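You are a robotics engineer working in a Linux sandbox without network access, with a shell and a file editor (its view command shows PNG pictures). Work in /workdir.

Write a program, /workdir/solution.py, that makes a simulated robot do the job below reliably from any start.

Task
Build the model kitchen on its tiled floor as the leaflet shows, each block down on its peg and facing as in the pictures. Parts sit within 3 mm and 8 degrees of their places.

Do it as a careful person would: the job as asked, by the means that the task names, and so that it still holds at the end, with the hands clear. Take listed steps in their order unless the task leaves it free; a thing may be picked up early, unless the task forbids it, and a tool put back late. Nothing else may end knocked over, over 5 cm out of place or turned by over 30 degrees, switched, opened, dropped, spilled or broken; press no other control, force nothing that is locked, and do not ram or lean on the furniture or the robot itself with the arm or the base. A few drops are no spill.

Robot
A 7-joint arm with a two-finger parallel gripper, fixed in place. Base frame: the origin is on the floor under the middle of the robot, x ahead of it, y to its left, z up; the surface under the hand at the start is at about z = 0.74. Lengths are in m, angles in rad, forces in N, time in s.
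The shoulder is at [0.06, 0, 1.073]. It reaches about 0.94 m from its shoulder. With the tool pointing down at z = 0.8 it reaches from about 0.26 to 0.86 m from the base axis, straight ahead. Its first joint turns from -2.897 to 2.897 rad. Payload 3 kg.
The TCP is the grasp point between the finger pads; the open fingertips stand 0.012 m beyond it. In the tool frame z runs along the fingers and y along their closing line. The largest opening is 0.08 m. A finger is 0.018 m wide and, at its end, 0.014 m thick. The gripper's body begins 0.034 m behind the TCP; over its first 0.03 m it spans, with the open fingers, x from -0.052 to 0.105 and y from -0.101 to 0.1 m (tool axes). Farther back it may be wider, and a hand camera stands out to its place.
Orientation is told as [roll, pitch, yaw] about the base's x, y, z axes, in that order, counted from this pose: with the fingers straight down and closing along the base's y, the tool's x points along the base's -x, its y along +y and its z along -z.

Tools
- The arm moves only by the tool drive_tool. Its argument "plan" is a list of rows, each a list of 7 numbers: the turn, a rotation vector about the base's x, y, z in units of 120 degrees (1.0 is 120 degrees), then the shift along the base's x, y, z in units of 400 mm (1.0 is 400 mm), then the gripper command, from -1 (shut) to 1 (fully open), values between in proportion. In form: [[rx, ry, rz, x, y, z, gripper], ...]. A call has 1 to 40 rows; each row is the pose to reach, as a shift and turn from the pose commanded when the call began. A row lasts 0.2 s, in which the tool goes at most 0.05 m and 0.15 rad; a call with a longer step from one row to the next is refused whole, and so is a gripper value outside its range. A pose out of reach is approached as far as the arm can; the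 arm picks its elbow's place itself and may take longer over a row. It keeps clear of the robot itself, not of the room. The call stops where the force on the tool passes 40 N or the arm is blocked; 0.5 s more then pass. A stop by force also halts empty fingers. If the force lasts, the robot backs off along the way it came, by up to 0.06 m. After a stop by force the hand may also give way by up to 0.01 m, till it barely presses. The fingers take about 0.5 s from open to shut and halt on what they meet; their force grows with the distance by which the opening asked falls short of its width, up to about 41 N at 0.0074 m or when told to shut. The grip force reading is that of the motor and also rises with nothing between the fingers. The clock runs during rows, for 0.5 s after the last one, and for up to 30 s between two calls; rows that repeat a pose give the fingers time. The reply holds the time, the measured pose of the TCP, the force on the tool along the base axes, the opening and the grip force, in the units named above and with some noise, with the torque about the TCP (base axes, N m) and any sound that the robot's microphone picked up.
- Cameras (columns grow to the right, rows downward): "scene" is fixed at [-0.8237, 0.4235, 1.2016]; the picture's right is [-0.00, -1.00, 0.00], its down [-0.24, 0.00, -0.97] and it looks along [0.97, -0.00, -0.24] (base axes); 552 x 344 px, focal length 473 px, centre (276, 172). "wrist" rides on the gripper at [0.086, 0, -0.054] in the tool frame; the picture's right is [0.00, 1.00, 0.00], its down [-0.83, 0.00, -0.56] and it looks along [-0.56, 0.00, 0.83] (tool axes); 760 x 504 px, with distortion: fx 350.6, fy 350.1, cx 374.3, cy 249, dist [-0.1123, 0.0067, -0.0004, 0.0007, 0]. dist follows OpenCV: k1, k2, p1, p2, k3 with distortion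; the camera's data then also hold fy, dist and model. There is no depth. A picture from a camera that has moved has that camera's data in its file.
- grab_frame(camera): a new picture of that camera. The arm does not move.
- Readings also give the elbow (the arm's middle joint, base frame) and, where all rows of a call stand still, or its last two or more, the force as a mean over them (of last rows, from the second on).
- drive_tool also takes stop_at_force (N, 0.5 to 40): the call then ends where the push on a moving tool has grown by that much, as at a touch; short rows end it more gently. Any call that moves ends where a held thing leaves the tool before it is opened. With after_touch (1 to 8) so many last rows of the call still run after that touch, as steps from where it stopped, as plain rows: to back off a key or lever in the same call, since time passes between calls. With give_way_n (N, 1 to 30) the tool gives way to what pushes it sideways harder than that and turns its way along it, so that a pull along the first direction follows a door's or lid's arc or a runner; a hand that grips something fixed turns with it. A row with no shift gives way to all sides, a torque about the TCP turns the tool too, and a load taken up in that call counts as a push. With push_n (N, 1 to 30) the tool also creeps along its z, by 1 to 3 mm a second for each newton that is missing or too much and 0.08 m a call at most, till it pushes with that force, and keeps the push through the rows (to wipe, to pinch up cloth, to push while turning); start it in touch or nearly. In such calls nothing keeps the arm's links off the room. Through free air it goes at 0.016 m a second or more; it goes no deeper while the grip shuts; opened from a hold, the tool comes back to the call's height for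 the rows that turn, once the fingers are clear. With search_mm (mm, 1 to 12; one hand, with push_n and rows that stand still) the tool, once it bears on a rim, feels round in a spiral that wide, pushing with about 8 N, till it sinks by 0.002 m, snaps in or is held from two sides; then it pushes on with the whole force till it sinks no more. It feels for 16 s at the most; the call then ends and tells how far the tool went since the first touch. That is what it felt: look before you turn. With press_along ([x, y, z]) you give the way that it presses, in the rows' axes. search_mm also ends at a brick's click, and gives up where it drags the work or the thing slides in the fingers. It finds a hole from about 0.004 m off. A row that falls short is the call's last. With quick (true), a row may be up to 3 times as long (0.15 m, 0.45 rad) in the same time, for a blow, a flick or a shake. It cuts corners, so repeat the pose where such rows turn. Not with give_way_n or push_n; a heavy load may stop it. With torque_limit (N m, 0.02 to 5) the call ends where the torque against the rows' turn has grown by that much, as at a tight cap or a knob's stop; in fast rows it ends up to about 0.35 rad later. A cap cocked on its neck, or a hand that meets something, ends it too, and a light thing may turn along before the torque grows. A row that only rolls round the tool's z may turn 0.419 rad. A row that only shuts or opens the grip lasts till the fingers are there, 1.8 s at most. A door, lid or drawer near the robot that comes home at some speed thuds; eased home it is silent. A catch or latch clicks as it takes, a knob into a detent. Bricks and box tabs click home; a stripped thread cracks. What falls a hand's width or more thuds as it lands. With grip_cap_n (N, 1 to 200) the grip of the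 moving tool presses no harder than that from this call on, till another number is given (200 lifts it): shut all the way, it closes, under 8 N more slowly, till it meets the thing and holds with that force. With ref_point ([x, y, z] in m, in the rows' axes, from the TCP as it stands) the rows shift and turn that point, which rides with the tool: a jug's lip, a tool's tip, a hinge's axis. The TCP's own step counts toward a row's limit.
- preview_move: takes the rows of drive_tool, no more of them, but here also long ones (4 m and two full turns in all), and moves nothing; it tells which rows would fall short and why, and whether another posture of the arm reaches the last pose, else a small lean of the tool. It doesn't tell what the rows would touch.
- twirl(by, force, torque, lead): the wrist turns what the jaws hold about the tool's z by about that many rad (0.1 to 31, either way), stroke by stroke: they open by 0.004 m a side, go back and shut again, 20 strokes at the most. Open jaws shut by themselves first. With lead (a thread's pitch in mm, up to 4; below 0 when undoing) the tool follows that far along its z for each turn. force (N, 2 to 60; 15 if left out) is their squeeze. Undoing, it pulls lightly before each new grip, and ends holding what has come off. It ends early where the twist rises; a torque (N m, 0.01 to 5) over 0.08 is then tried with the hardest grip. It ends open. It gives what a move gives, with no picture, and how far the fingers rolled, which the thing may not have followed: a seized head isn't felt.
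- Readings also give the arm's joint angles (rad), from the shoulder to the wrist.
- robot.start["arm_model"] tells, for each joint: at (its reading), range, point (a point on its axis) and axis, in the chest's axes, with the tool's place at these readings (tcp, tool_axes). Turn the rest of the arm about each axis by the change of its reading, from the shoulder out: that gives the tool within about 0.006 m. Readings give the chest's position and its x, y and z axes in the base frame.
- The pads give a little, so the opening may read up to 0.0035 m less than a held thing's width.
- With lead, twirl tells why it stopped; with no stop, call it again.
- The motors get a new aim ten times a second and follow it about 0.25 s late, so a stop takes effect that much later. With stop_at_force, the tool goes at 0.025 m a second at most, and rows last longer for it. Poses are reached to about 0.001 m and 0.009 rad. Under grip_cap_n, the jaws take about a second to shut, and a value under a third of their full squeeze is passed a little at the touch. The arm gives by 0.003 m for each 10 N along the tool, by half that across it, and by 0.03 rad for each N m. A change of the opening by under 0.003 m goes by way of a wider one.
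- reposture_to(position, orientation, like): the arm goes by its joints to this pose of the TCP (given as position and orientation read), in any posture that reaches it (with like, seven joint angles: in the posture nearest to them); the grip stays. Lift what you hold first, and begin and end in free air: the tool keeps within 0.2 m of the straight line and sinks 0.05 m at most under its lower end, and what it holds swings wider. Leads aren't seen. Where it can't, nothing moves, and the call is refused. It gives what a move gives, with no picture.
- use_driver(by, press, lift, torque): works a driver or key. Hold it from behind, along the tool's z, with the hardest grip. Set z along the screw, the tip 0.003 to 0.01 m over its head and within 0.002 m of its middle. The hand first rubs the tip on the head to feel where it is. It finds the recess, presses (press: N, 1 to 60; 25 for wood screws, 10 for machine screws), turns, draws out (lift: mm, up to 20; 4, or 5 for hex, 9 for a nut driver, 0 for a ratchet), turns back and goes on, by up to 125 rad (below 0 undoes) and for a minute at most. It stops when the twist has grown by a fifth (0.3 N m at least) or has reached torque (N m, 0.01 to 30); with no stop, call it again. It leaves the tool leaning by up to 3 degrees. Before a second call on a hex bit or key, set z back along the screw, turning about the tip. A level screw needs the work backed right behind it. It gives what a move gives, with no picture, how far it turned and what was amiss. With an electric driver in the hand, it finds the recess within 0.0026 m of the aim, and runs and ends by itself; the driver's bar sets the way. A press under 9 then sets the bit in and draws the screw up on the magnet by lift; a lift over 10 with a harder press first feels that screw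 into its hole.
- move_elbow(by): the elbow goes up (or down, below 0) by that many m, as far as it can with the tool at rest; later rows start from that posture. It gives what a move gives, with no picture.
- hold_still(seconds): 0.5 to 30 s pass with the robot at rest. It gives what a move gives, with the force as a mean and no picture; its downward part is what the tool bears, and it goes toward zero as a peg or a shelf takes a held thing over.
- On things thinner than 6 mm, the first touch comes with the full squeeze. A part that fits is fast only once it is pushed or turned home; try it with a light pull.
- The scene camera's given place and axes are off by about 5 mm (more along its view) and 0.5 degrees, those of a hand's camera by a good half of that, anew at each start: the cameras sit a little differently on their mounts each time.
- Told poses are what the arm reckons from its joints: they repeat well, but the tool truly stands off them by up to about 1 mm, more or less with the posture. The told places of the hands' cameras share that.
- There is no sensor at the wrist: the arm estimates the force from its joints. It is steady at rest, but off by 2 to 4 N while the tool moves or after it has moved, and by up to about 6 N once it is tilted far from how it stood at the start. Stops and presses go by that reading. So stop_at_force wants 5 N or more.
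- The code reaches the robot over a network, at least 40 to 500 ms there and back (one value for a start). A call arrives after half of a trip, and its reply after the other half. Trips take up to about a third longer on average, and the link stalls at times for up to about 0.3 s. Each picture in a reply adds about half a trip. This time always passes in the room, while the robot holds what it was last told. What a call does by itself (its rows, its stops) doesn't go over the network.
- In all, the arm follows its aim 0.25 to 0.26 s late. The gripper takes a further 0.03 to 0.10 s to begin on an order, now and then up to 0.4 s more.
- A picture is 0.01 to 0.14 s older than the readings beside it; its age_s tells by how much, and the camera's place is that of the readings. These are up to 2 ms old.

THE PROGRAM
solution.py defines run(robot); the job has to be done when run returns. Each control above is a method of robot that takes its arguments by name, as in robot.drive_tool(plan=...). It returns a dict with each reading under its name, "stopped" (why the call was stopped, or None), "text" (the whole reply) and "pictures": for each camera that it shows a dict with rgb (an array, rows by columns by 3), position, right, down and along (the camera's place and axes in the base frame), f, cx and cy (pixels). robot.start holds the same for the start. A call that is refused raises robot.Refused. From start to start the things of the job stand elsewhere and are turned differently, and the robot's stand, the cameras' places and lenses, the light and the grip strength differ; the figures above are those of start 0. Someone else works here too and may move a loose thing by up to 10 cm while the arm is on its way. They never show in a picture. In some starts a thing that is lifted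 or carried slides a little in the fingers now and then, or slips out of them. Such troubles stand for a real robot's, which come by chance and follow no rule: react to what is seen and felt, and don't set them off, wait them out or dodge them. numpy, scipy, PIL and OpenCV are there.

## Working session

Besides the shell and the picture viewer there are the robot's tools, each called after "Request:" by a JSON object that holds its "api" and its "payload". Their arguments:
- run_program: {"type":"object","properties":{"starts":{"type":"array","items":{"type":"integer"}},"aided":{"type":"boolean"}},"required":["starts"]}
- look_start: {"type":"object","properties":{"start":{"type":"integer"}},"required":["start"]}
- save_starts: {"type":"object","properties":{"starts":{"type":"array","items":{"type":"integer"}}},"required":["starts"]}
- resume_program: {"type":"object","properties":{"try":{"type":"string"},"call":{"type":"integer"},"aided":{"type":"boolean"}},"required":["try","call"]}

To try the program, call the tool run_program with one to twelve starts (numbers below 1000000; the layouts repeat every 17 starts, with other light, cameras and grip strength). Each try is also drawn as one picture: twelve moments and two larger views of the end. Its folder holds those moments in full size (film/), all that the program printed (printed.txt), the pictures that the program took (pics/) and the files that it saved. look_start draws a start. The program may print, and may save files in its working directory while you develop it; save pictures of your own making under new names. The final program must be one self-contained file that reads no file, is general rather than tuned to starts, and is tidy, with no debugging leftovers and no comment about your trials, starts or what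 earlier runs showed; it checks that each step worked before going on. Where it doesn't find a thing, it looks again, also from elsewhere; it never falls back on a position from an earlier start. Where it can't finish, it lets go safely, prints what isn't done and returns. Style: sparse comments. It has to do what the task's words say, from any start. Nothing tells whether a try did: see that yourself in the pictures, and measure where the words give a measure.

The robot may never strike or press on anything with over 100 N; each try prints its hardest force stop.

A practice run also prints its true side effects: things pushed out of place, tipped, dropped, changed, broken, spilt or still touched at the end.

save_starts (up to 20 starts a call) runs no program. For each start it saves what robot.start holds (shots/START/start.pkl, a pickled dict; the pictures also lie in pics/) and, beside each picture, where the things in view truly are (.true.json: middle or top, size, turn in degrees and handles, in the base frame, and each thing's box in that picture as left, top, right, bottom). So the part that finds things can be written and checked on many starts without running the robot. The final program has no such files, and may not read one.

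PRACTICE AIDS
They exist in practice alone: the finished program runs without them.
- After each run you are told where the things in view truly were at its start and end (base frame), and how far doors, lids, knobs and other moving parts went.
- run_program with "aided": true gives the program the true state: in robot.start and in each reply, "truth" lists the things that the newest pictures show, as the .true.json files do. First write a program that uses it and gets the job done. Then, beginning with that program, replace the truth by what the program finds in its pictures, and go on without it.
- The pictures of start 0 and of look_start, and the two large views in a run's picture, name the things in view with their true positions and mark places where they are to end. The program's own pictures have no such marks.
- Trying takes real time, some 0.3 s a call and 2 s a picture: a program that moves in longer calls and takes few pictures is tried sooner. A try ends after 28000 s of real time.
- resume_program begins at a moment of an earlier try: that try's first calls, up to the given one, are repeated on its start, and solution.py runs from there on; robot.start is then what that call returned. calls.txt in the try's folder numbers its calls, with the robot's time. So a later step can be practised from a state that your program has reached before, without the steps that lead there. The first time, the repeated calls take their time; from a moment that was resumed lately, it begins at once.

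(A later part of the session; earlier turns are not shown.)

```bash
cd /workdir; tail -15 src/20_view.py; head -45 src/25_bench.py; cat src/30_find.py
```

```text
    return found / expected


def climb(score, half, poses, spread, rounds=7, tries=40):
    """Moves each pose of a box to where its score is higher, by random steps that shrink."""
    random = np.random.default_rng(0)
    for k in range(rounds):
        steps = random.normal(size=(len(poses), tries, 6)) * np.repeat(spread, 3) * 0.76 ** k * (random.random((len(poses), tries, 6)) < 0.6)
        steps[:, 0] = 0
        pivots = apply(poses, random.uniform(-1, 1, (tries, 3)) * half)
        R = turn(steps[..., 3:].reshape(-1, 3)).reshape(len(poses), tries, 3, 3)
        moved = pose(R, pivots + steps[..., :3] - (R @ pivots[..., None])[..., 0]) @ poses[:, None]
        scores = score(moved.reshape(-1, 4, 4)).reshape(len(poses), tries)
        poses = moved[np.arange(len(poses)), scores.argmax(1)]
    return poses, scores.max(1)


# ---------------------------------------------------------------- the bench

FLOOR_OUTLINE = Outline(FLOOR, 0.005, TILE_LINES)


def find_floor(view, level):
    """The pose of the tiled floor, from the pattern of its orange pegs, and how clearly its faintest pegs show."""
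    cell = 0.003
    axis = np.arange(-0.45, 0.45, cell)
    frame = pose(p=view.on_level(view.centre, level + 0.005)[0])
    colours, seen = view.flattened(frame, axis, axis)
    warmth = tint(colours) @ np.float32([1, -1, 0])
    spots = np.clip(cv2.GaussianBlur(warmth, (0, 0), 1.3) - ndimage.maximum_filter(
        cv2.GaussianBlur(warmth, (0, 0), 1.0), footprint=np.abs(np.hypot(*np.mgrid[-7:8, -7:8]) - 6.3) < 0.5), 0, 0.25)
    spots = np.pad(cv2.dilate(spots * seen, np.ones((3, 3))) + cv2.GaussianBlur(spots * seen, (0, 0), 1.2), 50)
    pegs, n, best = np.column_stack([FLOOR_PEGS, np.zeros(9)]) * MM, len(axis), (-1, None, None)
    for yaw in np.radians(np.arange(0, 360, 2)):
        values = np.array([spots[i:i + n, j:j + n] for i, j, _ in np.rint(pegs @ turn_z(yaw).T / cell).astype(int) + 50])
        i, j = np.unravel_index(values.sum(0).argmax(), (n, n))
        if values[:, i, j].sum() > best[0]:
            best = values[:, i, j].sum(), np.sort(values[:, i, j])[1], frame @ pose(turn_z(yaw), (axis[i], axis[j], -0.005))
    return best[2], best[1]


def calibrate(views, floor):
    """Finds the camera's error on its mount together with the floor's pose; the views are corrected."""
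    mount, total = inverse(views[0].told) @ views[0].T, np.zeros(12)
    play = np.r_[0.02, 0.02, 0.01, 1e-4, 1e-4, 0.1, np.full(3, 0.005), np.full(3, 0.008)]
    for reach in (10, 7, 5, 3, 2, 2):
        rows = []
        for view in views:
            index = FLOOR_OUTLINE.visible(view, floor)[0]
            J, offset, strength = edge_rows(FLOOR_OUTLINE, floor, view, index, reach, floor[:3, 3])
            about_eye = J[:, 3:] + np.cross(floor[:3, 3] - view.eye, J[:, :3])
            rows.append((np.hstack([J, -J[:, :3] @ view.T[:3, :3], -about_eye @ view.T[:3, :3]]), offset, strength))
        step = robust_step(*(np.concatenate(column) for column in zip(*rows)), 0.4 * reach, (3 / play) ** 2, -total)
        floor, mount, total = twisted(floor, step[:6], floor[:3, 3]), mount @ pose(turn(step[9:]), step[6:9]), total + step
        for view in views:
            view.T = view.told @ mount
    return floor, mount


def floor_grey(views, floor):


# ---------------------------------------------------------------- finding blocks

class Part:
    """A block. `ways` lists the turns of its frame that fit its shape, each with its log odds against the present one."""

    def __init__(self, kind, T):
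        self.kind, self.T, self.slot = kind, T, None
        self.ways = [(0.0, Q) for Q in pose(kind.turns(0.004))]
        self.views, self.inspected, self.inspections, self.moves, self.skew = [], False, 0, 0, 0.0

    @property
    def rivals(self):
        """The other ways round that are not yet ruled out."""
        return [Q for odds, Q in self.ways if odds > -9 and min(angle_between(Q, same) for same in self.kind.likenesses) > 1]

    @property
    def centre(self):
        return self.T[:3, 3]

    @property
    def boxes(self):
        return self.kind.boxes.moved(self.T)


def solids(parts):
    return join(part.boxes for part in parts)


def nearest_views(views, point, count):
    """The pictures that show the point from nearest by."""
    showing = [view for view in views if view.shows(view.project(point + 0.006 * CORNERS)).all()]
    return sorted(showing, key=lambda view: np.linalg.norm(view.eye - point))[:count]


def colour_match(tints, colour, upward=1.0):
    """How like a colour the tints are; faces that look sideways are darker and take on the ground's hue."""
    aside = 1 - upward
    spread = np.float32([*(0.03 + 0.1 * np.abs(colour[:2]) + 0.02 * (colour[2] < -0.4) + 0.08 * aside), 0.3 + 0.1 * aside])
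    return np.exp(-0.5 * np.square((tints - colour + np.float32([0, 0.05, 0.55]) * aside) / spread).sum(-1))


def face_points(half, axis, sign, steps):
    return np.roll(grid(steps, steps, [sign]).reshape(-1, 3), axis + 1, 1) * half


def resting_turns(kind, tilts):
    """The ways in which a block's body may lie, or lean by these angles."""
    shapes = {tuple(np.abs(R) @ kind.half): R for R in QUARTER_TURNS}
    result = []
    for (half, R), tilt in itertools.product(shapes.items(), tilts):
        if tilt == 0 and half[0] < half[1] or half[2] > 3 * min(half) and kind.half[2] < half[2]:
            continue
        lean = turn([0, tilt, 0]) @ R
        span = 2 * math.pi if tilt else math.pi / (2 if half[0] == half[1] else 1)
        radius = np.linalg.norm((CORNERS * kind.half @ lean.T)[:, :2], axis=1).max()
        result.append(turn_z(np.linspace(0, span, math.ceil(span / min(0.3, 0.007 / radius)), endpoint=False)) @ lean)
    return np.concatenate(result)


class Search:
    """Looks for blocks in a part of the bench, by the colour of their upper faces and by their edges."""

    CELL = np.array([0.004, 0.004, 0.006])

    def __init__(self, bench, views, low, high):
        self.bench, self.views, self.origin = bench, views, np.r_[low, -0.003]
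        self.cells = grid(*(np.arange(*span) for span in zip(self.origin, np.r_[high, 0.175], self.CELL)))
        points = apply(bench.frame, self.cells)
        self.taken = np.stack([share(views, points[:, :, k], [THING]) > 0.5 for k in range(points.shape[2])], 2)
        self.taken &= ndimage.binary_dilation(self.taken[:, :, :4].any(2), iterations=12)[..., None]
        self.taken[self.taken] = ~bench.occluders().contain(points[self.taken])
        self.points = points[self.taken]

    def leave_out(self, parts):
        """Gathers the tints of the taken cells, but for those that known blocks account for."""
        self.others, self.tints = self.bench.occluders() + solids(parts), []
        for view in self.views:
            uv = view.project(self.points)
            shown = view.lookup(view.free * ~view.silhouette(solids(parts)), uv) > 0
            self.tints.append((np.flatnonzero(shown), view.lookup(view.tints, uv[shown])))

    def colour_volume(self, colour):
        match, seen = np.zeros(len(self.points), np.float32), np.full(len(self.points), 0.8, np.float32)
        for shown, tints in self.tints:
            match[shown] += colour_match(tints, colour)
            seen[shown] += 1
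        volume = np.zeros(self.taken.shape, np.float32)
        volume[self.taken] = match / seen
        return volume

    def seeds(self, kind, tilts, count=5000):
        """Poses on the ground whose upper faces have the block's colour, unlike what is round them."""
        bench, size, volume = self.bench, np.array(self.taken.shape), self.colour_volume(kind.colour)
        i, j = np.nonzero(ndimage.maximum_filter(volume.max(2), 5 + int(0.02 * max(tilts) / self.CELL[0])) > 0.25)
        places = apply(bench.frame, self.cells[i, j, 0])
        usable = ~bench.trays.contain(places) & bench.table.grown((0.005, 0.005, 1)).contain(places)
        i, j, places = i[usable], j[usable], places[usable]
        ground, found = bench.level(places), []

        def match(cells, offsets):
            at = np.clip(np.rint(cells[:, None] + offsets / self.CELL).astype(int), 0, size - 1)
            return volume[at[..., 0], at[..., 1], at[..., 2]].mean(1)

        for R in resting_turns(kind, tilts):
            axis = np.abs(R[2]).argmax()
            face = face_points(1.0, axis, np.sign(R[2, axis]), (-1, 0, 1))
            spread = face * (np.arange(3) != axis)
            height = ground + np.abs(R[2]) @ kind.half
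            cells = np.column_stack([i, j, (height - bench.frame[2, 3] - self.origin[2]) / self.CELL[2]])
            inner = match(cells, (face - 0.3 * spread) * kind.half @ R.T)
            good = np.flatnonzero(inner > 0.15)
            score = inner[good] - 0.7 * match(cells[good], (face * kind.half + 0.008 * spread)[spread.any(1)] @ R.T)
            best = np.argsort(-score)[:count // 10]
            found.append((score[best], pose(bench.frame[:3, :3] @ R, np.column_stack([places[good[best], :2], height[good[best]]]))))
        scores, poses = (np.concatenate(column) for column in zip(*found))
        best = np.argsort(-scores)[:count]
        return poses[best], np.maximum(scores[best], 0.02)

    def candidates(self, kind, tilts, count):
        poses, scores = self.seeds(kind, tilts)
        regions = np.rint(poses[:, :3, 3] / 0.05)
        for region in np.unique(regions, axis=0):
            inside = (regions == region).all(1)
            views = nearest_views(self.views, poses[inside, :3, 3].mean(0), 5)
            scores[inside] = scores[inside] ** 0.3 * rough_score(kind.half, views, poses[inside])
        extents = np.einsum("nij,j,nkj->nik", poses[:, :3, :3], kind.half, poses[:, :3, :3])
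        for _ in range(count):
            if not (scores > 0.1).any():
                return
            k = scores.argmax()
            alike = np.abs(extents - extents[k]).max((1, 2)) < 0.1 * kind.half.max()
            scores[alike & (np.linalg.norm(poses[:, :3, 3] - poses[k, :3, 3], axis=1) < 0.012)] = 0
            views = nearest_views(self.views, poses[k, :3, 3], 5)
            spread = 0.004, min(0.15, 0.006 / kind.half.max())
            T = climb(functools.partial(rough_score, kind.half, views), kind.half, poses[k:k + 1], spread, tries=70)[0][0]
            part = Part(kind, fit(kind.plain, T, views, self.others, (5, 3, 2, 2)))
            rating = rate(part, self.views, self.others)
            scores[kind.body.moved(part.T).contain(poses[:, :3, 3])] *= 0.85 if rating < 0.65 else 0.6
            yield rating, part

    def find(self, kinds, known):
        """Finds as many as it can of the kinds (which may repeat): first the plain cases, then the hard ones."""
        found, kinds = [], list(kinds)
        for tilts, least in (((0,), 0.66), ((0,), 0.6), ((0, 0.3, 0.6, 0.9), 0.5)):
            if kinds:
                self.leave_out(known + found)
            pool = [pair for kind in dict.fromkeys(kinds) for pair in self.candidates(kind, tilts, 8 + 4 * kinds.count(kind))]
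            for rating, part in sorted(pool, key=lambda pair: -pair[0] - 2 * pair[1].kind.half.sum()):
                others = self.bench.occluders() + solids(known + found)
                if rating > least - 0.12 and part.kind in kinds and self.rests(part, others) and rate(part, self.views, others) > least:
                    found.append(part)
                    kinds.remove(part.kind)
        return found

    def rests(self, part, others):
        """Whether a block may be where it seems to be: not in the ground or in another one, nor in the air."""
        corners = part.kind.body.moved(part.T).corners()
        gap = part.kind.body.clearance(part.T[None], others)[0]
        if np.abs(part.T[2, :3]).max() > 0.997:
            grounded = corners[:, 2].min() < self.bench.level(part.centre[None], 0.004)[0] + 0.006
        else:
            grounded = (corners[:, 2] - self.bench.level(corners, 0.008)).min() < 0.007
        return (grounded or gap < 0.002) and gap > -0.005 and (corners[:, 2] - self.bench.level(corners, -0.008)).min() > -0.006


def rate(part, views, others):
    """How well the pictures bear out a block: the share of its edges that is found, less if its colour is wrong."""
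    kind, views = part.kind, nearest_views(views, part.centre, 6)
    match = total = 1e-6
    for axis, sign, view in itertools.product(range(3), (-1, 1), views):
        normal = sign * part.T[:3, axis]
        weight = unit(view.eye - part.centre - normal * kind.half[axis]) @ normal / kind.half[axis]
        if weight > 0:
            points = apply(part.T, face_points(kind.half, axis, sign, np.linspace(-0.8, 0.8, 4)))
            uv = view.project(points)
            uv = uv[view.shows(uv) & ~others.hide(view.eye, points)]
            match += weight * colour_match(view.lookup(view.tints, uv), kind.colour, float(normal[2])).sum()
            total += weight * len(uv)
    edges, amount = agreement(kind.plain, part.T, views, others)
    return edges * min(1.0, amount / len(kind.plain.points) * 1.5) * min(1.0, match / total / 0.35) ** 0.5 + 0.1 * (match / total - 0.5)


def leftovers(bench, views, parts, low, high, size):
    """Spots, best first, where something of about this size stands that no known thing accounts for."""
    cell = 0.003
    points = apply(bench.frame, grid(*(np.arange(a, b, cell) for a, b in zip(low, high)), [0.0])[:, :, 0])
    points[..., 2] = bench.level(points.reshape(-1, 3)).reshape(points.shape[:2]) + 0.011
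    known = (solids(parts) + bench.backdrop()).grown(0.003)
    cover = np.array([view.lookup(view.cover * ~view.silhouette(known), view.project(points)) for view in views])
    taken = (cover == THING).sum(0) / ((cover != HIDDEN).sum(0) + 1.0)
    contrast = ndimage.uniform_filter(taken, round(size / cell)) - ndimage.uniform_filter(taken, round(4 * size / cell) + 1)
    peaks = (contrast == ndimage.maximum_filter(contrast, 15)) & (contrast > 0.3)
    spots = points[peaks][np.argsort(-contrast[peaks])]
    return spots[bench.table.grown(UP).contain(spots) & ~known.grown(0.004).contain(spots)] if len(spots) else spots


def find_small(kind, spot, bench, views, parts):
    """Fits a small block to the silhouettes and edges round a spot. Returns how well it fits, and the block."""
    cell, views, others = 0.00125, nearest_views(views, spot, 7), bench.occluders() + solids(parts)
    origin = spot - (0.06, 0.06, 0.03)
    points = origin + grid(np.arange(96), np.arange(96), np.arange(56)).reshape(-1, 3) * cell
    taken, shown = np.zeros((2, len(points)))
    for view in views:
        cover = view.lookup(view.cover * ~view.silhouette(bench.backdrop() + solids(parts)), view.project(points))
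        cover[bench.mat.hide(view.eye, points) & ~bench.mat.contain(points)] = HIDDEN
        taken, shown = taken + (cover == THING), shown + (cover != HIDDEN)
    volume = ndimage.gaussian_filter((taken / (shown + 0.3)).reshape(96, 96, 56) ** 1.5, 0.7)
    samples, weights = kind.probes

    def score(poses):
        at = np.clip(np.rint((apply(poses, samples) - origin) / cell).astype(int), 0, np.array(volume.shape) - 1)
        corners = apply(poses, kind.boxes.corners())
        gap = (corners[..., 2] - bench.level(corners.reshape(-1, 3), -0.002).reshape(len(poses), -1)).min(1)
        return volume[at[..., 0], at[..., 1], at[..., 2]] @ weights - 25 * np.abs(gap) + 0.05 * poses[:, 2, 2]

    places = spot + grid(*[np.arange(-0.015, 0.016, 0.003)] * 2, [0.0]).reshape(-1, 3)
    seeds = []
    for R in (turn_z(np.arange(6) * math.pi / 12)[:, None] @ QUARTER_TURNS).reshape(-1, 3, 3):
        places[:, 2] = bench.level(places) - (kind.boxes.corners() @ R[2]).min()
        seeds.append(pose(R, places[score(pose(R, places)).argmax()]))
    seeds = np.array(seeds)[np.argsort(-score(np.array(seeds)))]
    seeds = np.concatenate([seeds[seeds[:, 2, 2] > 0.5][:8], seeds[seeds[:, 2, 2] < 0.5][:12]])
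    poses, scores = climb(score, kind.half, seeds, (0.002, 0.15), rounds=9, tries=60)
    chosen = np.r_[np.argsort(-scores[:8])[:5], 8 + np.argsort(-scores[8:])[:6]]
    refined = [fit(kind.outline, T, views, others, (6, 4, 3, 2, 2), np.repeat([0.003, 0.15], 3)) for T in poses[chosen]]
    ratings = score(np.array(refined)) + [agreement(kind.outline, T, views, others)[0] for T in refined]
    return ratings.max(), Part(kind, refined[ratings.argmax()])


def refind_small(part, bench, views, parts):
    """A small block's pose by its edges in close pictures, and their agreement."""
    outline, others = part.kind.outline, bench.occluders() + solids(parts)
    guesses = [find_small(part.kind, part.centre, bench, views, parts)[1].T]
    guesses += [pose(R @ T[:3, :3], T[:3, 3]) for T in (part.T, guesses[0]) for R in turn_z(np.arange(12) * math.pi / 6)]
    fits = [fit(outline, T, views, others, (8, 5, 3, 2, 2), np.repeat([0.003, 0.2], 3)) for T in guesses]
    T = max(fits, key=lambda T: support(outline, T, views, others))
    return T, agreement(outline, T, views, others)[0]


def orient(part, views, others, close):
    """Weighs the ways in which a block may lie against further pictures, and turns its frame the likeliest way."""
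    kind, fits, options = part.kind, {}, []
    for odds, Q in part.ways:
        shape = tuple(np.abs(Q[:3, :3]) @ kind.half)
        if shape not in fits:
            T = fit(kind.plain, part.T @ Q, part.views or views[:6], others, (6, 4, 3, 2), SNUG)
            fits[shape] = np.array([T] + [fit(kind.plain, T, [view], others, (3, 2), TIGHT) for view in views]) @ Q.T
        T, *seen = fits[shape] @ Q
        marks = sum(pattern.evidence(S, view, others.grown(0.002)) for pattern in kind.patterns for S, view in zip(seen, views))
        edges = [support(kind.outline, S, [view], others) for S, view in zip(seen[:6], views)]
        odds += 2500 * min(kind.extras.clearance(T[None], others, 0.0)[0] + 0.0015, 0) * close
        options.append((odds + (marks + 25 * sum(edges) if close else 0.6 * marks + 5 * sum(edges) + 3 * T[2, 2]), Q, T))
    best, turned, part.T = max(options, key=lambda option: option[0])
    part.ways = [(odds - best, turned.T @ Q) for odds, Q, _ in options]


def laid_flat(kind, T, bench):
    """The pose that a block takes if it tips onto its lowest face."""
    axis = np.abs(T[2, :3]).argmax()
    up = T[:3, axis] * np.sign(T[2, axis])
    R = turn(unit(np.cross(up, UP)) * math.acos(min(1.0, up[2]))) @ T[:3, :3]
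    foot = T[:3, 3] - up * kind.half[axis]
    return pose(R, (*foot[:2], bench.level(foot[None])[0] + kind.half[axis]))


def refit(part, views, others, bench):
    """Fits a block's pose afresh, flat on the ground unless the pictures say otherwise. Returns it and their agreement."""
    outline, reaches = part.kind.outline, (10, 7, 5, 3, 2)
    free = fit(outline, part.T, views, others, reaches, SNUG)
    flat = fit(outline, laid_flat(part.kind, free, bench), views, others, reaches, SNUG * SLIDING)
    flat = fit(outline, flat, views, others, (2,), TIGHT * (1, 1, 0.3, 0.1, 0.1, 1))
    shares = [agreement(outline, T, views, others)[0] for T in (free, flat)]
    return (flat, shares[1]) if shares[1] > shares[0] - 0.06 else (free, shares[0])


class Scene:
    """What is known of the bench and the blocks on it. `unknown` is the space in which unseen blocks may stand."""

    def __init__(self):
        self.bench, self.unknown, self.parts, self.slots = None, Boxes(), [], leaflet_steps()

    def place(self, slot):
        return self.bench.floor @ slot.T

    def loose(self):
        return [part for part in self.parts if part.slot is None]

    def built(self):
        return [part for part in self.parts if part.slot is not None]

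    def unseat(self, part):
        """Counts a block as loose again, and so the blocks on it."""
        for other in self.built():
            if part.slot and other.slot and other.slot.on is part.slot:
                self.unseat(other)
        part.slot, part.inspected, part.views = None, False, []

    def open_slots(self):
        return [slot for slot in self.slots if all(part.slot is not slot for part in self.parts)]

    def missing(self):
        return list((collections.Counter(slot.kind for slot in self.slots) - collections.Counter(part.kind for part in self.parts)).elements())

    def others(self, part=None):
        return solids(other for other in self.parts if other is not part)

    def obstacles(self, without=None):
        return self.unknown + self.others(without) + (self.bench.fixtures() if self.bench else Boxes())

    def occluders(self, without=None):
        return self.bench.occluders() + self.others(without)

    def kitchen(self, before=None):
        """The blocks as they will stand when it is that slot's turn."""
        return join(slot.kind.boxes.moved(self.place(slot)) for slot in self.slots[:self.slots.index(before) if before else None])
```

```bash
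cd /workdir; cat src/35_chain.py src/40_arm.py
```

```text
# ---------------------------------------------------------------- the arm

TOOL_DOWN = np.diag([-1.0, 1.0, -1.0])
WIDEST = 0.08
TIP = 0.0123
BODY = Boxes.spanning([(-23, 23, -101, 101, -62, -34), (-32, 32, -104, 104, -108, -62), (-52, -23, -17, 17, -81, -43),
                       (30, 75, -6, 6, -97, -68), (73, 110, -14, 14, -83, -46), (-45, 45, -86, 104, -146, -108),
                       (-48, 48, -48, 48, -290, -146)])


def fingers(opening, travel=0.0):
    w = opening / 2 / MM
    return Boxes.spanning([(-x, x, s * (w + a), s * (w + b + travel / MM), z0, z1) for s in (-1, 1) for x, a, b, z0, z1 in
                           ((9, 0, 14.5, -6, TIP / MM), (10, 4, 21, -14, -5), (11, 9, 27, -34, -14))])


def hand(opening):
    return BODY + fingers(opening)


def reading_pose(reply):
    return pose(Rotation.from_euler("xyz", reply["orientation"]).as_matrix() @ TOOL_DOWN, reply["position"])


class Chain:
    """The arm's kinematics, for many poses at once."""

    def __init__(self, start):
        model, chest = start["arm_model"], pose(np.transpose(start["chest axes"]), start["chest position"])
        self.at, self.range = np.array(model["at"]), np.array(model["range"])
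        self.range[3, 0] = 0.66
        self.points, self.axes = apply(chest, model["point"]), np.array(model["axis"]) @ chest[:3, :3].T
        self.tool = reading_pose(start)
        self.shoulder = self.points[1]

    def forward(self, q):
        R, p, points, axes = np.eye(3), np.zeros((len(q), 3)), [], []
        for point, axis, angle in zip(self.points, self.axes, (q - self.at).T):
            points.append(p + R @ point)
            axes.append(np.broadcast_to(R @ axis, p.shape))
            K = np.cross(np.eye(3), axis)
            R = R @ (np.eye(3) + np.sin(angle)[:, None, None] * K + (1 - np.cos(angle))[:, None, None] * (K @ K))
            p = points[-1] - R @ point
        return pose(R, p) @ self.tool, np.stack(points, 1), np.stack(axes, 1)

    def bearing(self, T):
        offset = T[..., :3, 3] - self.shoulder
        return np.arctan2(offset[..., 1], offset[..., 0])

    def split(self, T):
        """An orientation as a turn about the vertical, within the wrist's range, and a lean after it."""
        z = T[..., :3, 2]
        lean = unit(np.cross(-UP, z)) * np.arccos(np.clip(-z[..., 2:], -1, 1))
        upright = turn(-lean) @ T[..., :3, :3] @ TOOL_DOWN
        middle = self.bearing(T) - self.range[6].mean()
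        return middle + wrap(np.arctan2(upright[..., 1, 0], upright[..., 0, 0]) - middle), lean

    def solve(self, T):
        """For each pose: how far the joints stay from their ends (below 0: out of reach), and the arm's points."""
        q = np.tile([0.0, 0.55, 0.0, 1.7, 0.0, 0.9, 0.0], (len(T), 1))
        q[:, 0] = self.bearing(T)
        q[:, 6] = q[:, 0] - self.split(T)[0]
        ease = np.array([1.0, 1.0, 0.25, 1.0, 0.6, 1.0, 1.0])
        for i in range(16):
            now, points, axes = self.forward(q)
            error = np.hstack([T[:, :3, 3] - now[:, :3, 3], 0.3 * turn_vector(T[:, :3, :3] @ np.swapaxes(now[:, :3, :3], 1, 2))])
            J = np.concatenate([np.cross(axes, now[:, None, :3, 3] - points), 0.3 * axes], 2)
            pull = -q * np.array([0, 0, 0.5, 0, 0.2, 0, 0]) * (i < 12)
            gram = np.swapaxes(J, 1, 2) @ (J * ease[:, None]) + np.eye(6) * (2e-3 if i < 4 else 5e-5)
            rest = error - (pull[:, None] @ J)[:, 0]
            q = q + np.clip(pull + ease * (J @ np.linalg.solve(gram, rest[..., None]))[..., 0], -0.4, 0.4)
            q[:, 3] = np.maximum(q[:, 3], 0.55)
        # Where the tool comes into line with the forearm the wrist turns over, unless it goes straight through.
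        wrist = np.maximum(q[:, 5] * np.cos(q[:, 4]), np.where((np.abs(q[:, 4]) < 0.6) & (q[:, 5] > -0.3), 0.045, -1))
        slack = np.minimum(np.minimum(q - self.range[:, 0], self.range[:, 1] - q).min(1), wrist)
        return np.where(np.linalg.norm(error, axis=1) < 0.002, slack, -1.0), points


def between(A, B, step, angle):
    """Poses from A (left out) straight to B."""
    shift, w = B[:3, 3] - A[:3, 3], turn_vector(B[:3, :3] @ A[:3, :3].T)
    n = max(1, math.ceil(max(np.linalg.norm(shift) / step, np.linalg.norm(w) / angle)))
    f = np.arange(1, n + 1)[:, None] / n
    return pose(turn(f * w) @ A[:3, :3], A[:3, 3] + f * shift)


def upper_hull(values):
    x = np.arange(len(values))
    for i, j in itertools.combinations(x, 2):
        values = np.where((x > i) & (x < j), np.maximum(values, np.interp(x, (i, j), values[[i, j]])), values)
    return values


class Arm:
    """Moves the tool in the frame in which the hand's camera is told, which differs a little from the readings'."""

    def __init__(self, robot):
        self.robot, self.chain = robot, Chain(robot.start)
        self.grip, self.load = WIDEST, Boxes()
        self.offset, self.mount, self.grey = np.zeros(3), np.eye(4), None
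        self.read(robot.start)
        self.camera = inverse(self.T) @ View(robot.start["pictures"]["wrist"]).told

    def read(self, reply):
        self.T = shifted(reading_pose(reply), self.offset)
        self.width, self.stopped, self.joints = reply["width"], reply["stopped"], np.array(reply["joint angles"])

    def rows(self, poses):
        turns = turn_vector(poses[:, :3, :3] @ self.T[:3, :3].T) / math.radians(120)
        grip = np.full(len(poses), np.clip(2 * self.grip / WIDEST - 1, -1, 1))
        return np.column_stack([turns, (poses[:, :3, 3] - self.T[:3, 3]) / 0.4, grip]).tolist()

    def follow(self, path, step=0.04, **options):
        """Goes straight from pose to pose; False if the arm was stopped on the way or fell short."""
        path = [self.T] + list(path)
        todo = np.concatenate([between(A, B, step, min(0.12, 4 * step)) for A, B in zip(path, path[1:])])
        while len(todo):
            turned = np.linalg.norm(turn_vector(todo[:40, :3, :3] @ self.T[:3, :3].T), axis=1) > 2.8
            n = int(np.argmax(turned)) if turned.any() else len(turned)
            self.read(self.robot.drive_tool(plan=self.rows(todo[:n]), **options))
            short = np.linalg.norm(self.T[:3, 3] - todo[n - 1, :3, 3]) > 0.008 or angle_between(self.T, todo[n - 1]) > 0.028
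            if self.stopped or short:
                return False
            todo = todo[n:]
        return True

    def set_grip(self, opening, **options):
        self.grip = opening
        self.read(self.robot.drive_tool(plan=self.rows(self.T[None]), **options))

    def creep(self, target, step):
        """Goes slowly to a pose; False if something is in the way."""
        return any(self.follow([target], step, stop_at_force=8) or distance(self.T, target) < 0.0012 for _ in range(2))

    def touch(self, depth):
        """Goes down until the tool meets something; True if it did."""
        self.follow([shifted(self.T, -depth * UP)], 0.0015, stop_at_force=7)
        return bool(self.stopped)

    def settle(self, target, point):
        """Corrects the tool's pose until a point that rides on it is where it should be."""
        for _ in range(3):
            error = apply(target, point) - apply(self.T, point)
            if np.linalg.norm(error[:2]) > 0.0004:
                self.follow([shifted(self.T, error)] * 2)

    def feel_for_hole(self):
        self.read(self.robot.drive_tool(plan=self.rows(np.array([self.T] * 3)), push_n=9, search_mm=4, press_along=[0, 0, -1]))

    def shape(self):
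        return hand(self.width) + self.load

    def straighten(self):
        """Brings the arm back to the posture that the plans assume: the elbow up and the wrist not turned over."""
        points = self.chain.forward(self.joints[None])[1][0] - self.chain.shoulder
        if abs(unit(np.cross(points[5], UP)) @ points[3]) > 0.05:
            self.read(self.robot.move_elbow(by=0.3))
        if abs(self.joints[2]) > 1.9 or self.joints[3] < 0.5 or abs(self.joints[4]) > 1.9 or self.joints[5] < -0.35:
            for _ in range(25):
                if self.T[2, 3] < self.chain.shoulder[2] + 0.03:
                    self.follow([shifted(self.T, 0.06 * UP)])
            bearing = float(self.chain.bearing(self.T))
            place = self.chain.shoulder + (0.5 * math.cos(bearing), 0.5 * math.sin(bearing), 0.08)
            self.read(self.robot.reposture_to(position=place.tolist(), orientation=[0, 0, bearing], like=[bearing, 0, 0, 1.8, 0, 1.3, 0]))

    def travel(self, target, obstacles, opening):
        """Goes clear of the obstacles to a pose; False if there is no way or the arm did not get there."""
        self.straighten()
        shape = self.shape() if len(self.load) else hand(min(opening, self.width)) + fingers(max(opening, self.width))
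        path = self.route(self.T, target, shape, obstacles)
        if path is None:
            return False
        self.grip = opening
        return self.follow(path[np.r_[0, :len(path) - 1, -2, -1, -1]])

    def look(self):
        blind = fingers(self.width).moved(inverse(self.camera))
        view = View(self.robot.grab_frame(camera="wrist")["pictures"]["wrist"], self.mount, blind, self.grey)
        view.reading = shifted(self.T, -self.offset)
        return view

    def adopt(self, views, mount, grey):
        """Takes over a calibration, and finds the offset of the readings from the same views."""
        A = np.vstack([np.hstack([view.reading[:3, :3], np.eye(3)[:, :2]]) for view in views])
        x = np.linalg.lstsq(A, np.concatenate([view.told[:3, 3] - view.reading[:3, 3] for view in views]), rcond=None)[0]
        R = Rotation.from_matrix([view.reading[:3, :3].T @ view.told[:3, :3] for view in views]).mean().as_matrix()
        self.T = shifted(self.T, np.r_[x[3:], 0] - self.offset)
        self.camera, self.offset, self.mount, self.grey = pose(R, x[:3]), np.r_[x[3:], 0], mount, grey
        for view in views:
            view.grey = grey

    def aimed(self, eyes, targets, bearings):
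        """Tool poses that put the camera at the eyes, with the targets in the middle of its picture."""
        along = unit(targets - eyes)
        right = np.stack([-np.sin(bearings), np.cos(bearings), 0 * bearings], -1)
        right = unit(right - along * (along * right).sum(-1, keepdims=True))
        return pose(np.stack([right, np.cross(along, right), along], -1), eyes) @ inverse(self.camera)

    def room(self, poses, obstacles):
        """For each pose: the joints' slack, and how far the wrist and forearm stay from the obstacles."""
        slack, points = self.chain.solve(poses)
        if not len(obstacles):
            return slack, np.ones(len(poses))
        spots = np.stack([points[:, 5] + f * (points[:, 3] - points[:, 5]) for f in (0, 0.25, 0.5)], 1)
        beyond = np.maximum(np.abs(obstacles.local(spots.reshape(-1, 3))) - obstacles.halves[:, None], 0)
        return slack, np.linalg.norm(beyond, axis=2).min(0).reshape(-1, 3).min(1) - 0.08

    def arc(self, A, B):
        """Poses from A to B, turning the way that the wrist allows."""
        (yaw0, lean0), (yaw1, lean1) = self.chain.split(A), self.chain.split(B)
        turning = abs(yaw1 - yaw0) + np.linalg.norm(lean1 - lean0)
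        f = np.linspace(0, 1, 2 + int(max(np.linalg.norm(B[:3, 3] - A[:3, 3]) / 0.03, turning / 0.115)))[:, None]
        R = turn(lean0 + f * (lean1 - lean0)) @ turn_z(yaw0 + f[:, 0] * (yaw1 - yaw0)) @ TOOL_DOWN
        return pose(R, A[:3, 3] + f * (B[:3, 3] - A[:3, 3]))

    def route(self, A, B, shape, obstacles, margin=0.014):
        """The lowest clear way from A to B for a shape that rides on the tool, or None."""
        line = self.arc(A, B)
        lifts = np.r_[0:0.06:0.01, 0.06:0.4:0.02]
        lifted = shifted(line[:, None], lifts[:, None] * UP)
        gaps = shape.clearance(lifted.reshape(-1, 4, 4), obstacles, margin).reshape(len(line), -1)
        near_end = np.linalg.norm(line[:, None, :3, 3] - line[[0, -1], :3, 3], axis=2) / 0.05
        near_end = near_end + np.linalg.norm(line[:, None, :2, 0] - line[[0, -1], :2, 0], axis=2) / 0.5
        wanted = np.minimum(margin, (gaps[[0, -1], 0] + near_end * margin).min(1))
        blocked = gaps < wanted[:, None] - 0.002
        heights = np.where(blocked, lifts + np.gradient(lifts), 0).max(1)
        heights = upper_hull(line[:, 2, 3] + ndimage.maximum_filter1d(heights, 3)) - line[:, 2, 3]
        for end in (0, -1):
            if gaps[end, lifts <= heights[end]].min() < min(gaps[end, 0], 0.003) - 0.002:
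                return None
        inward = unit((self.chain.shoulder - line[:, :3, 3]) * (1, 1, 0)) * np.sin(np.linspace(0, math.pi, len(line)))[:, None]
        for rise, pull in ((0, 0), (0.05, 0), (0.1, 0), (0.05, 0.06), (0.1, -0.06), (0.12, 0.12), (0.2, 0), (0.2, -0.12)):
            path = shifted(line, (heights + rise)[:, None] * UP + pull * inward)
            slack, gap = self.room(path, obstacles)
            clear = not pull or (shape.clearance(path, obstacles, margin) >= wanted - 0.002).all()
            if clear and slack.min() >= min(0.05, *slack[[0, -1]]) - 0.004 > -0.03 and gap.min() > min(0, *gap[[0, -1]]) - 0.005:
                return np.concatenate([path, B[None]])
        return None
```

```bash
cd /workdir; cat src/45_plan.py
```

```text
# ---------------------------------------------------------------- planning moves

GRASP = np.dtype([("pose", float, (4, 4)), ("width", float), ("contact", float), ("makeshift", bool), ("by_peg", bool)])
PAD = grid(np.linspace(-8, 8, 9), [0.0], np.linspace(-5, 11.3, 12)).reshape(-1, 3) * MM
STAND_OFF, FINGER_TRAVEL = 0.06, 0.003
OPEN_GROUND = Boxes(pose(p=(0, 0, -0.1)), (1, 1, 0.1))

Move = collections.namedtuple("Move", "cost part grasp goal slot")


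def grasps_on(box, rest, axes, margin, easings):
    """For each way to turn the hand: poses on one box of a block, their width and the share of a pad that touches."""
    half = box.halves[0]
    for axis, angle, flip in itertools.product(axes, np.radians(np.arange(0, 360, 15)), (1, -1)):
        y, width = flip * np.eye(3)[axis], 2 * half[axis]
        z = turn(y * angle) @ np.roll(y, 1)
        R = np.column_stack([np.cross(y, z), y, z])
        extent = np.abs(R.T) @ half
        sideways = np.linspace(-extent[0], extent[0], 2 * int(np.clip(extent[0] / 0.004, 4, 12)) + 1)
        poses = pose(R, grid(sideways, [0.0], np.arange(-extent[2] - 0.012, extent[2], 0.0005))[:, 0] @ R.T)
        flat, far = poses.reshape(-1, 4, 4), np.flatnonzero(np.abs(z) > 0.1)
        short = (apply(flat, [(-0.009, 0, TIP), (0.009, 0, TIP)]) * np.sign(z) <= half - margin).all(1)
        palm_free = BODY.clearance(box.poses[0] @ flat, box + rest, 0.006) >= 0.006
        chosen = np.zeros(poses.shape[:2], bool)
        for faces in (far, far[:1], far[1:]) if len(far) > 1 else (far,):
            deepest = np.cumprod((palm_free & short[:, faces].all(1)).reshape(chosen.shape), axis=1).sum(1) - 1
            for less in easings:
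                chosen[deepest >= less, deepest[deepest >= less] - less] = True
        poses = box.poses[0] @ poses[chosen]
        poses = poses[fingers(width, FINGER_TRAVEL).clearance(poses, rest) > margin / 3]
        if len(poses):
            yield poses, width, box.contain(apply(poses, PAD).reshape(-1, 3)).reshape(len(poses), -1).mean(1)


@functools.lru_cache(None)
def grasps_of(kind):
    """Tool poses in a block's frame: on its body, and makeshift ones on its pegs and other handles."""
    found, thin = [], kind.half.min() < 0.006
    for poses, width, contact in grasps_on(kind.body, kind.extras, np.flatnonzero(kind.half < 0.0365), 0.0016, (0, 3, 6) if thin else (0, 3, 12, 24)):
        found += [(T, width, share, False, False) for T, share in zip(poses, contact) if share > min(0.24, 12 * kind.half.max())]
    for boxes, axes, margin in ((kind.pegs, (0, 1), -1e-6), (kind.handles, (0,), 0.0016)):
        for box in (boxes[k:k + 1] for k in range(len(boxes))):
            for poses, width, contact in grasps_on(box, kind.body.grown(-1e-5), axes, margin, (0,)):
                k = np.argmax(contact - 3 * distance(poses @ pose(p=TIP * UP), box.poses[0]))
                found += [(poses[k], width, contact[k], True, margin < 0)] * bool(contact[k] > 0.025 and (margin > 0 or poses[k, 2, 2] < -0.7))
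    return np.rec.array(found, GRASP)


def stances(kind):
    """Upright, and the leans from which a block rights itself when it is let go."""
    leans = np.minimum(0.55 * np.arctan(kind.half[1::-1] / np.ptp(kind.boxes.corners()[:, 2]) * (3 if kind is TAP else 2)), 0.35)
    return [np.eye(3)] + [turn(sign * lean * axis) for lean, axis in zip(leans, np.eye(3)) for sign in (-1, 1) if lean > 0.14]


def skewed(T, skew):
    return pose(turn_z(skew) @ T[..., :3, :3], T[..., :3, 3])


def across(width, skew):
    """The opening that takes in a block of this width when the hand comes askew."""
    return width / math.cos(skew) + 0.018 * math.tan(abs(skew))


def crowding(tools, width, obstacles):
    """How tight it is for the hand to come to these poses, shut and lift; inf where it can't."""
    gaps = np.tile([0.015, 0.006], (len(tools), 1))
    free = np.ones(len(tools), bool)
    for back, lift in ((0, 0), (0.025, 0), (STAND_OFF, 0), (0, 0.025), (0, 0.05)):
        for k, (shape, least) in enumerate(((BODY, 0.003), (fingers(width, FINGER_TRAVEL), 0.0008))):
            if free.any():
                gaps[free, k] = np.minimum(gaps[free, k], shape.clearance(shifted(backed(tools[free], back), lift * UP), obstacles, 0.015))
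                free &= gaps[:, k] > least
    return np.where(free, (1 - gaps / (0.015, 0.006)) ** 2 @ (2.0, 0.6), np.inf)


def cheapest(costs, grasps, each):
    """The indices of the cheapest few grasps for every way that the hand may be turned."""
    order = np.argsort(costs)[:np.isfinite(costs).sum()]
    ways = np.rint(grasps.pose[order, :3, :3] * 50).reshape(-1, 9) @ np.sqrt(np.arange(2, 11)) + grasps.width[order]
    return np.array([i for way in np.unique(ways) for i in order[ways == way][:each]], int)


class Planner:
    def __init__(self, arm, scene):
        self.arm, self.scene, self.failures, self.safe = arm, scene, [], {}

    def strain(self, tools, obstacles):
        """How near to its limits the arm comes at these poses and just before them; inf where it doesn't reach."""
        slack, gap = self.arm.room(np.concatenate([tools, backed(tools, STAND_OFF), shifted(tools, 0.04 * UP)]), obstacles)
        slack, gap = slack.reshape(3, -1).min(0), gap.reshape(3, -1).min(0)
        cost = np.where((slack > 0.04) & (gap > 0), np.maximum(1 - slack / 0.3, 0) ** 2 + 3 * (slack < 0.06), np.inf)
        for T in self.failures:
            cost += 1.5 * ((distance(tools, T) < 0.02) & (np.abs(tools[:, :3, :3] - T[:3, :3]).max((1, 2)) < 0.15))
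        return cost

    def costs(self, kind, poses, grasps, obstacles, reach=True, skew=0.0):
        """For each pose of a block and each grasp: the cost of taking the block from there, or of leaving it there."""
        tools = skewed(poses[:, None] @ grasps.pose, skew)
        tilt = np.arccos(np.clip(-tools[..., 2, 2], -1, 1))
        lever = np.linalg.norm(tools[..., :2, 3] - poses[:, None, :2, 3], axis=2)
        reach_up = np.abs(poses[:, 2:3, :3]) @ kind.half
        overlap = (poses[:, 2:3, 3] + reach_up - backed(tools, -TIP)[..., 2, 3]) / np.minimum(2 * reach_up, 0.04)
        cost = ((1 - grasps.contact) ** 2 + np.clip(1 - overlap, 0, 1) ** 2 * ~grasps.makeshift + 0.8 * tilt ** 2 + 0.3 * (grasps.width > 0.065) + grasps.makeshift * (1 + 3 * tilt)
                + (5 + 4e5 * kind.half.prod()) * lever / np.sqrt(grasps.contact))
        cost[(tilt > 1.25) | grasps.by_peg & (poses[:, 2:3, 2] < 0.94)] = np.inf
        if skew:
            cost[(lever > 0.025) | (grasps.width > 0.055) | grasps.makeshift] = np.inf
        gaps = np.array([kind.boxes.clearance(shifted(poses, lift * UP), obstacles, 0.0) for lift in (0, 0.02, 0.05)])
        cost[gaps.min(0) < np.maximum(gaps[0], -0.004) - 0.004] = np.inf
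        for width in np.unique(grasps.width):
            among = np.isfinite(cost) & (grasps.width == width)
            cost[among] += crowding(tools[among], across(width, skew), obstacles)
        among = np.isfinite(cost)
        if reach and among.any():
            cost[among] += self.strain(tools[among], obstacles)
        return cost

    def slot_costs(self, slot, obstacles):
        """The poses that fill a slot, and the grasps' costs there; they are higher where the camera won't see the foot."""
        kind, grasps = slot.kind, grasps_of(slot.kind)
        goals = self.scene.place(slot) @ kind.likenesses
        costs = self.costs(kind, goals, grasps, obstacles)
        costs[:, grasps.makeshift & ((kind is not ISLAND) | (grasps.pose[:, 2, 2] > -0.99))] = np.inf
        rim = face_points(kind.half, 2, -1, np.linspace(-1, 1, 5))
        rim = apply(goals[0], rim + 0.001 * np.sign(rim) * (1, 1, -2) + 0.003 * UP)
        hiding = obstacles + kind.boxes.moved(goals[0])
        for goal, row in zip(goals, costs):
            chosen = cheapest(row, grasps, 8)
            seen = np.array([(~hiding.hide((goal @ grasps.pose[i] @ self.arm.camera)[:3, 3], rim)).sum() for i in chosen])
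            row[np.setdiff1d(np.arange(len(row)), chosen)] += 1.0
            row[chosen] += np.maximum(1 - seen / 5, 0)
        return goals, costs

    def free_poses(self, part, R, obstacles, aims):
        """Poses on flat free ground, turned in many ways, for a block that is to lie as R has it."""
        bench, kind = self.scene.bench, part.kind
        places = apply(bench.frame, grid(np.arange(-0.6, 0.6, 0.01), np.arange(-0.15, 0.25, 0.01), [0.0]).reshape(-1, 3))
        places = places[bench.table.grown((-0.075, -0.075, 1)).contain(places)]
        away = np.linalg.norm((places - self.arm.chain.shoulder)[:, :2], axis=1)
        places, awkward = places[np.abs(away - 0.55) < 0.24], 20 * np.maximum(np.abs(away - 0.55) - 0.07, 0)[np.abs(away - 0.55) < 0.24] ** 2
        half, ground, chosen = np.abs(R) @ kind.half, bench.level(places), []
        places[:, 2] = ground + half[2]
        raised = Boxes(pose(p=(0, 0, 0.02)), half + (0, 0, 0.018))
        standing = obstacles[~np.isin(obstacles.halves[:, 0], (FLOOR.halves[0, 0], WORK_MAT.halves[0, 0], bench.table.halves[0, 0]))]
        for yaw in heading(bench.floor) + np.arange(12) * math.pi / 6:
            poses = pose(turn_z(yaw), places)
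            rim = apply(poses, face_points(half + 0.007, 2, 0, np.linspace(-1, 1, 4)))
            flat = (bench.level(rim.reshape(-1, 3)).reshape(len(poses), -1) == ground[:, None]).all(1)
            gap = np.full(len(poses), -1.0)
            gap[flat] = raised.clearance(poses[flat], standing, 0.07)
            for aim, pull, count, apart in aims:
                cost = np.where(gap > 0.008, awkward - 12 * gap + pull * np.linalg.norm((places - aim)[:, :2], axis=1), np.inf)
                for _ in range(count):
                    k = cost.argmin()
                    if np.isfinite(cost[k]):
                        chosen.append(poses[k] @ pose(R))
                        cost[np.linalg.norm(places - places[k], axis=1) < apart] = np.inf
        return np.unique(np.reshape(chosen, (-1, 4, 4)), axis=0)

    def set_aside(self, part, grasps, taking, R, keep_clear, aims, further):
        """The best move to a free place; `further` gives the cost of going on from each of such places."""
        obstacles = self.scene.obstacles(part)
        poses = self.free_poses(part, R, obstacles + keep_clear, aims) if len(grasps) else []
        if not len(poses):
            return Move(np.inf, part, None, None, None)
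        costs = taking + self.costs(part.kind, poses, grasps, obstacles) + distance(poses, part.T)[:, None] * (1.5 + 15 * grasps.by_peg)
        possible = np.isfinite(costs).any(1)
        if possible.any():
            costs[possible] += further(poses[possible])[:, None]
        i, j = np.unravel_index(costs.argmin(), costs.shape)
        return Move(costs[i, j], part, grasps[j], poses[i], None)

    def takings(self, part):
        """The grasps' costs for taking a block. One that is out of reach is taken askew, and turns as the fingers shut."""
        obstacles = self.scene.obstacles(part)
        for part.skew in (0.0, 0.25, -0.25, 0.5, -0.5):
            costs = self.costs(part.kind, part.T[None], grasps_of(part.kind), obstacles, skew=part.skew)[0]
            if np.isfinite(costs).any() or not np.isfinite(self.costs(part.kind, part.T[None], grasps_of(part.kind), obstacles, False)).any():
                break
        return costs

    @functools.lru_cache(None)
    def standing(self, kind):
        """For each stance of a block, the grasps' costs for leaving it thus on open ground."""
        poses = np.array([pose(R, np.abs(R[2]) @ kind.half * UP) for R in stances(kind)])
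        return self.costs(kind, poses, grasps_of(kind), OPEN_GROUND, False) + 2 * (poses[:, 2:3, 2] < 1)

    def staging(self, part, slot, taking, keep_clear=Boxes()):
        """The best move that stands a block up where it can be taken for its slot."""
        scene, kind, grasps = self.scene, part.kind, grasps_of(part.kind)
        goals, leaving = self.slot_costs(slot, scene.bench.fixtures() + scene.kitchen(slot))
        last, later, due = cheapest(leaving.min(0), grasps, 2), scene.obstacles(part) + scene.kitchen(slot), not len(keep_clear)

        def further(poses):
            poses = np.array([laid_flat(kind, T, scene.bench) for T in poses])
            carrying = distance(poses, goals[0])[:, None] * (1.5 + 25 * due * grasps.by_peg[last])
            return (self.costs(kind, poses, grasps[last], later) + leaving.min(0)[last] + carrying).min(1, initial=np.inf)

        aims = [(part.centre, 1.5, 4, 0.09), (goals[0][:3, 3], 1.5, 2, 0.09)]
        if grasps.by_peg[taking.argmin()]:
            aims.append((part.centre, 20.0, 6, 0.03))
        if due and grasps.by_peg[last].any():
            aims.append((goals[0][:3, 3], 20.0, 8, 0.025))
        for R, standing in zip(stances(kind), self.standing(kind)):
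            first = cheapest(taking + standing, grasps, 3)
            move = self.set_aside(part, grasps[first], taking[first], R, keep_clear + kind.body.moved(goals[0]), aims, further)
            if np.isfinite(move.cost):
                break
        return move

    def shifting(self, part, grasps, taking, keep_clear):
        """The best move to a place where a block lies so that it can be stood up, or at least nearer to that."""
        kind, obstacles, moves = part.kind, self.scene.obstacles(part), []
        standing = self.standing(kind).min(0)
        for up in np.vstack([np.eye(3), -np.eye(3)]):
            R = next(Q for Q in QUARTER_TURNS if Q[2] @ up > 0.5)
            half, now = np.abs(R) @ kind.half, up @ part.T[2, :3]
            if up[2] > 0.5 or (half[2] < 3 * half.min() and kind not in (TAP, SCALE)) or now > 0.7:
                lying = self.costs(kind, pose(R, half * UP)[None], grasps_of(kind), OPEN_GROUND, False)[0]
                then = cheapest(lying + standing, grasps_of(kind), 1)

                def further(poses):
                    costs = self.costs(kind, poses, grasps_of(kind)[then], obstacles) + standing[then]
                    return costs.min(1, initial=12 - 3 * up[2]) + 3 * (up[2] < 0.5)

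                moves.append(self.set_aside(part, grasps, taking, R, keep_clear, [(part.centre, 0.5, 6, 0.1)], further))
        return min(moves, key=lambda move: move.cost)

    def aside(self, part, keep_clear, depth=2):
        """A move that takes a block out of the way, or else one that frees it."""
        taking, grasps = self.takings(part), grasps_of(part.kind)
        if not np.isfinite(taking).any():
            return self.freeing(part, part.T, depth - 1) if depth else None
        slot = [slot for slot in self.scene.open_slots() if slot.kind is part.kind][0]
        keep_clear = keep_clear + self.scene.kitchen().grown(0.03)
        move = self.staging(part, slot, taking, keep_clear)
        if not np.isfinite(move.cost):
            first = cheapest(taking, grasps, 4)
            move = self.shifting(part, grasps[first], taking[first], keep_clear + part.kind.body.moved(part.T).grown(0.02))
        return move if np.isfinite(move.cost) else None

    def freeing(self, part, T, depth=2):
        """A move of one of the loose blocks that keep the hand from this block at this pose."""
        scene, kind = self.scene, part.kind
        costs = self.costs(kind, T[None], grasps_of(kind), scene.bench.fixtures() + solids(scene.built()))[0]
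        chosen = cheapest(costs, grasps_of(kind), 6)
        near = [other for other in scene.loose() if other is not part and distance(other.T, T) < 0.3]
        if not len(chosen) or not near:
            return None
        blocks = np.array([~np.isfinite(self.costs(kind, T[None], grasps_of(kind)[chosen], other.boxes, False)[0]) for other in near])
        order = np.argsort(costs[chosen] + 3 * blocks.sum(0))
        for k in dict.fromkeys(k for column in blocks.T[order] for k in np.flatnonzero(column)):
            move = self.aside(near[k], kind.body.moved(T).grown(0.1), depth)
            if move:
                return move
        return None

    def towards(self, part, slot):
        """The next move that brings a block into its slot or nearer to that, or None."""
        grasps, taking = grasps_of(part.kind), self.takings(part)
        goals, leaving = self.slot_costs(slot, self.scene.obstacles(part))
        if not np.isfinite(leaving).any():
            return self.freeing(part, goals[0])
        if not np.isfinite(taking).any():
            return self.freeing(part, part.T)
        costs = taking + leaving + distance(part.T, goals[0]) * (1.5 + 25 * grasps.by_peg) + (np.inf if part.skew else 0)
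        i, j = np.unravel_index(costs.argmin(), costs.shape)
        move = Move(costs[i, j], part, grasps[j], goals[i], slot)
        if move.cost > leaving.min() + 3 + 2 * part.moves:
            staged = self.staging(part, slot, taking)
            if staged.cost + 1 + 2 * part.moves < move.cost:
                move = staged
        return move if np.isfinite(move.cost) else self.aside(part, Boxes())

    def endangered(self, part):
        """Whether the kitchen, as it grows, would keep the hand from this block."""
        scene = self.scene
        slot = [slot for slot in scene.open_slots() if slot.kind is part.kind][-1]
        if slot is scene.open_slots()[0]:
            return False
        now, later = (self.costs(part.kind, part.T[None], grasps_of(part.kind), scene.bench.fixtures() + kitchen).min()
                      for kitchen in (solids(scene.built()), scene.kitchen(slot)))
        return later > now + 2

    def rescue(self):
        """A move that takes an endangered block to a safe place, or None if there is no need."""
        for part in self.scene.loose():
            if part not in self.safe or distance(part.T, self.safe[part]) > 0.01:
                move = self.aside(part, part.boxes) if part.moves < 3 and self.endangered(part) else None
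                if move:
                    return move
                self.safe[part] = part.T
        return None
```

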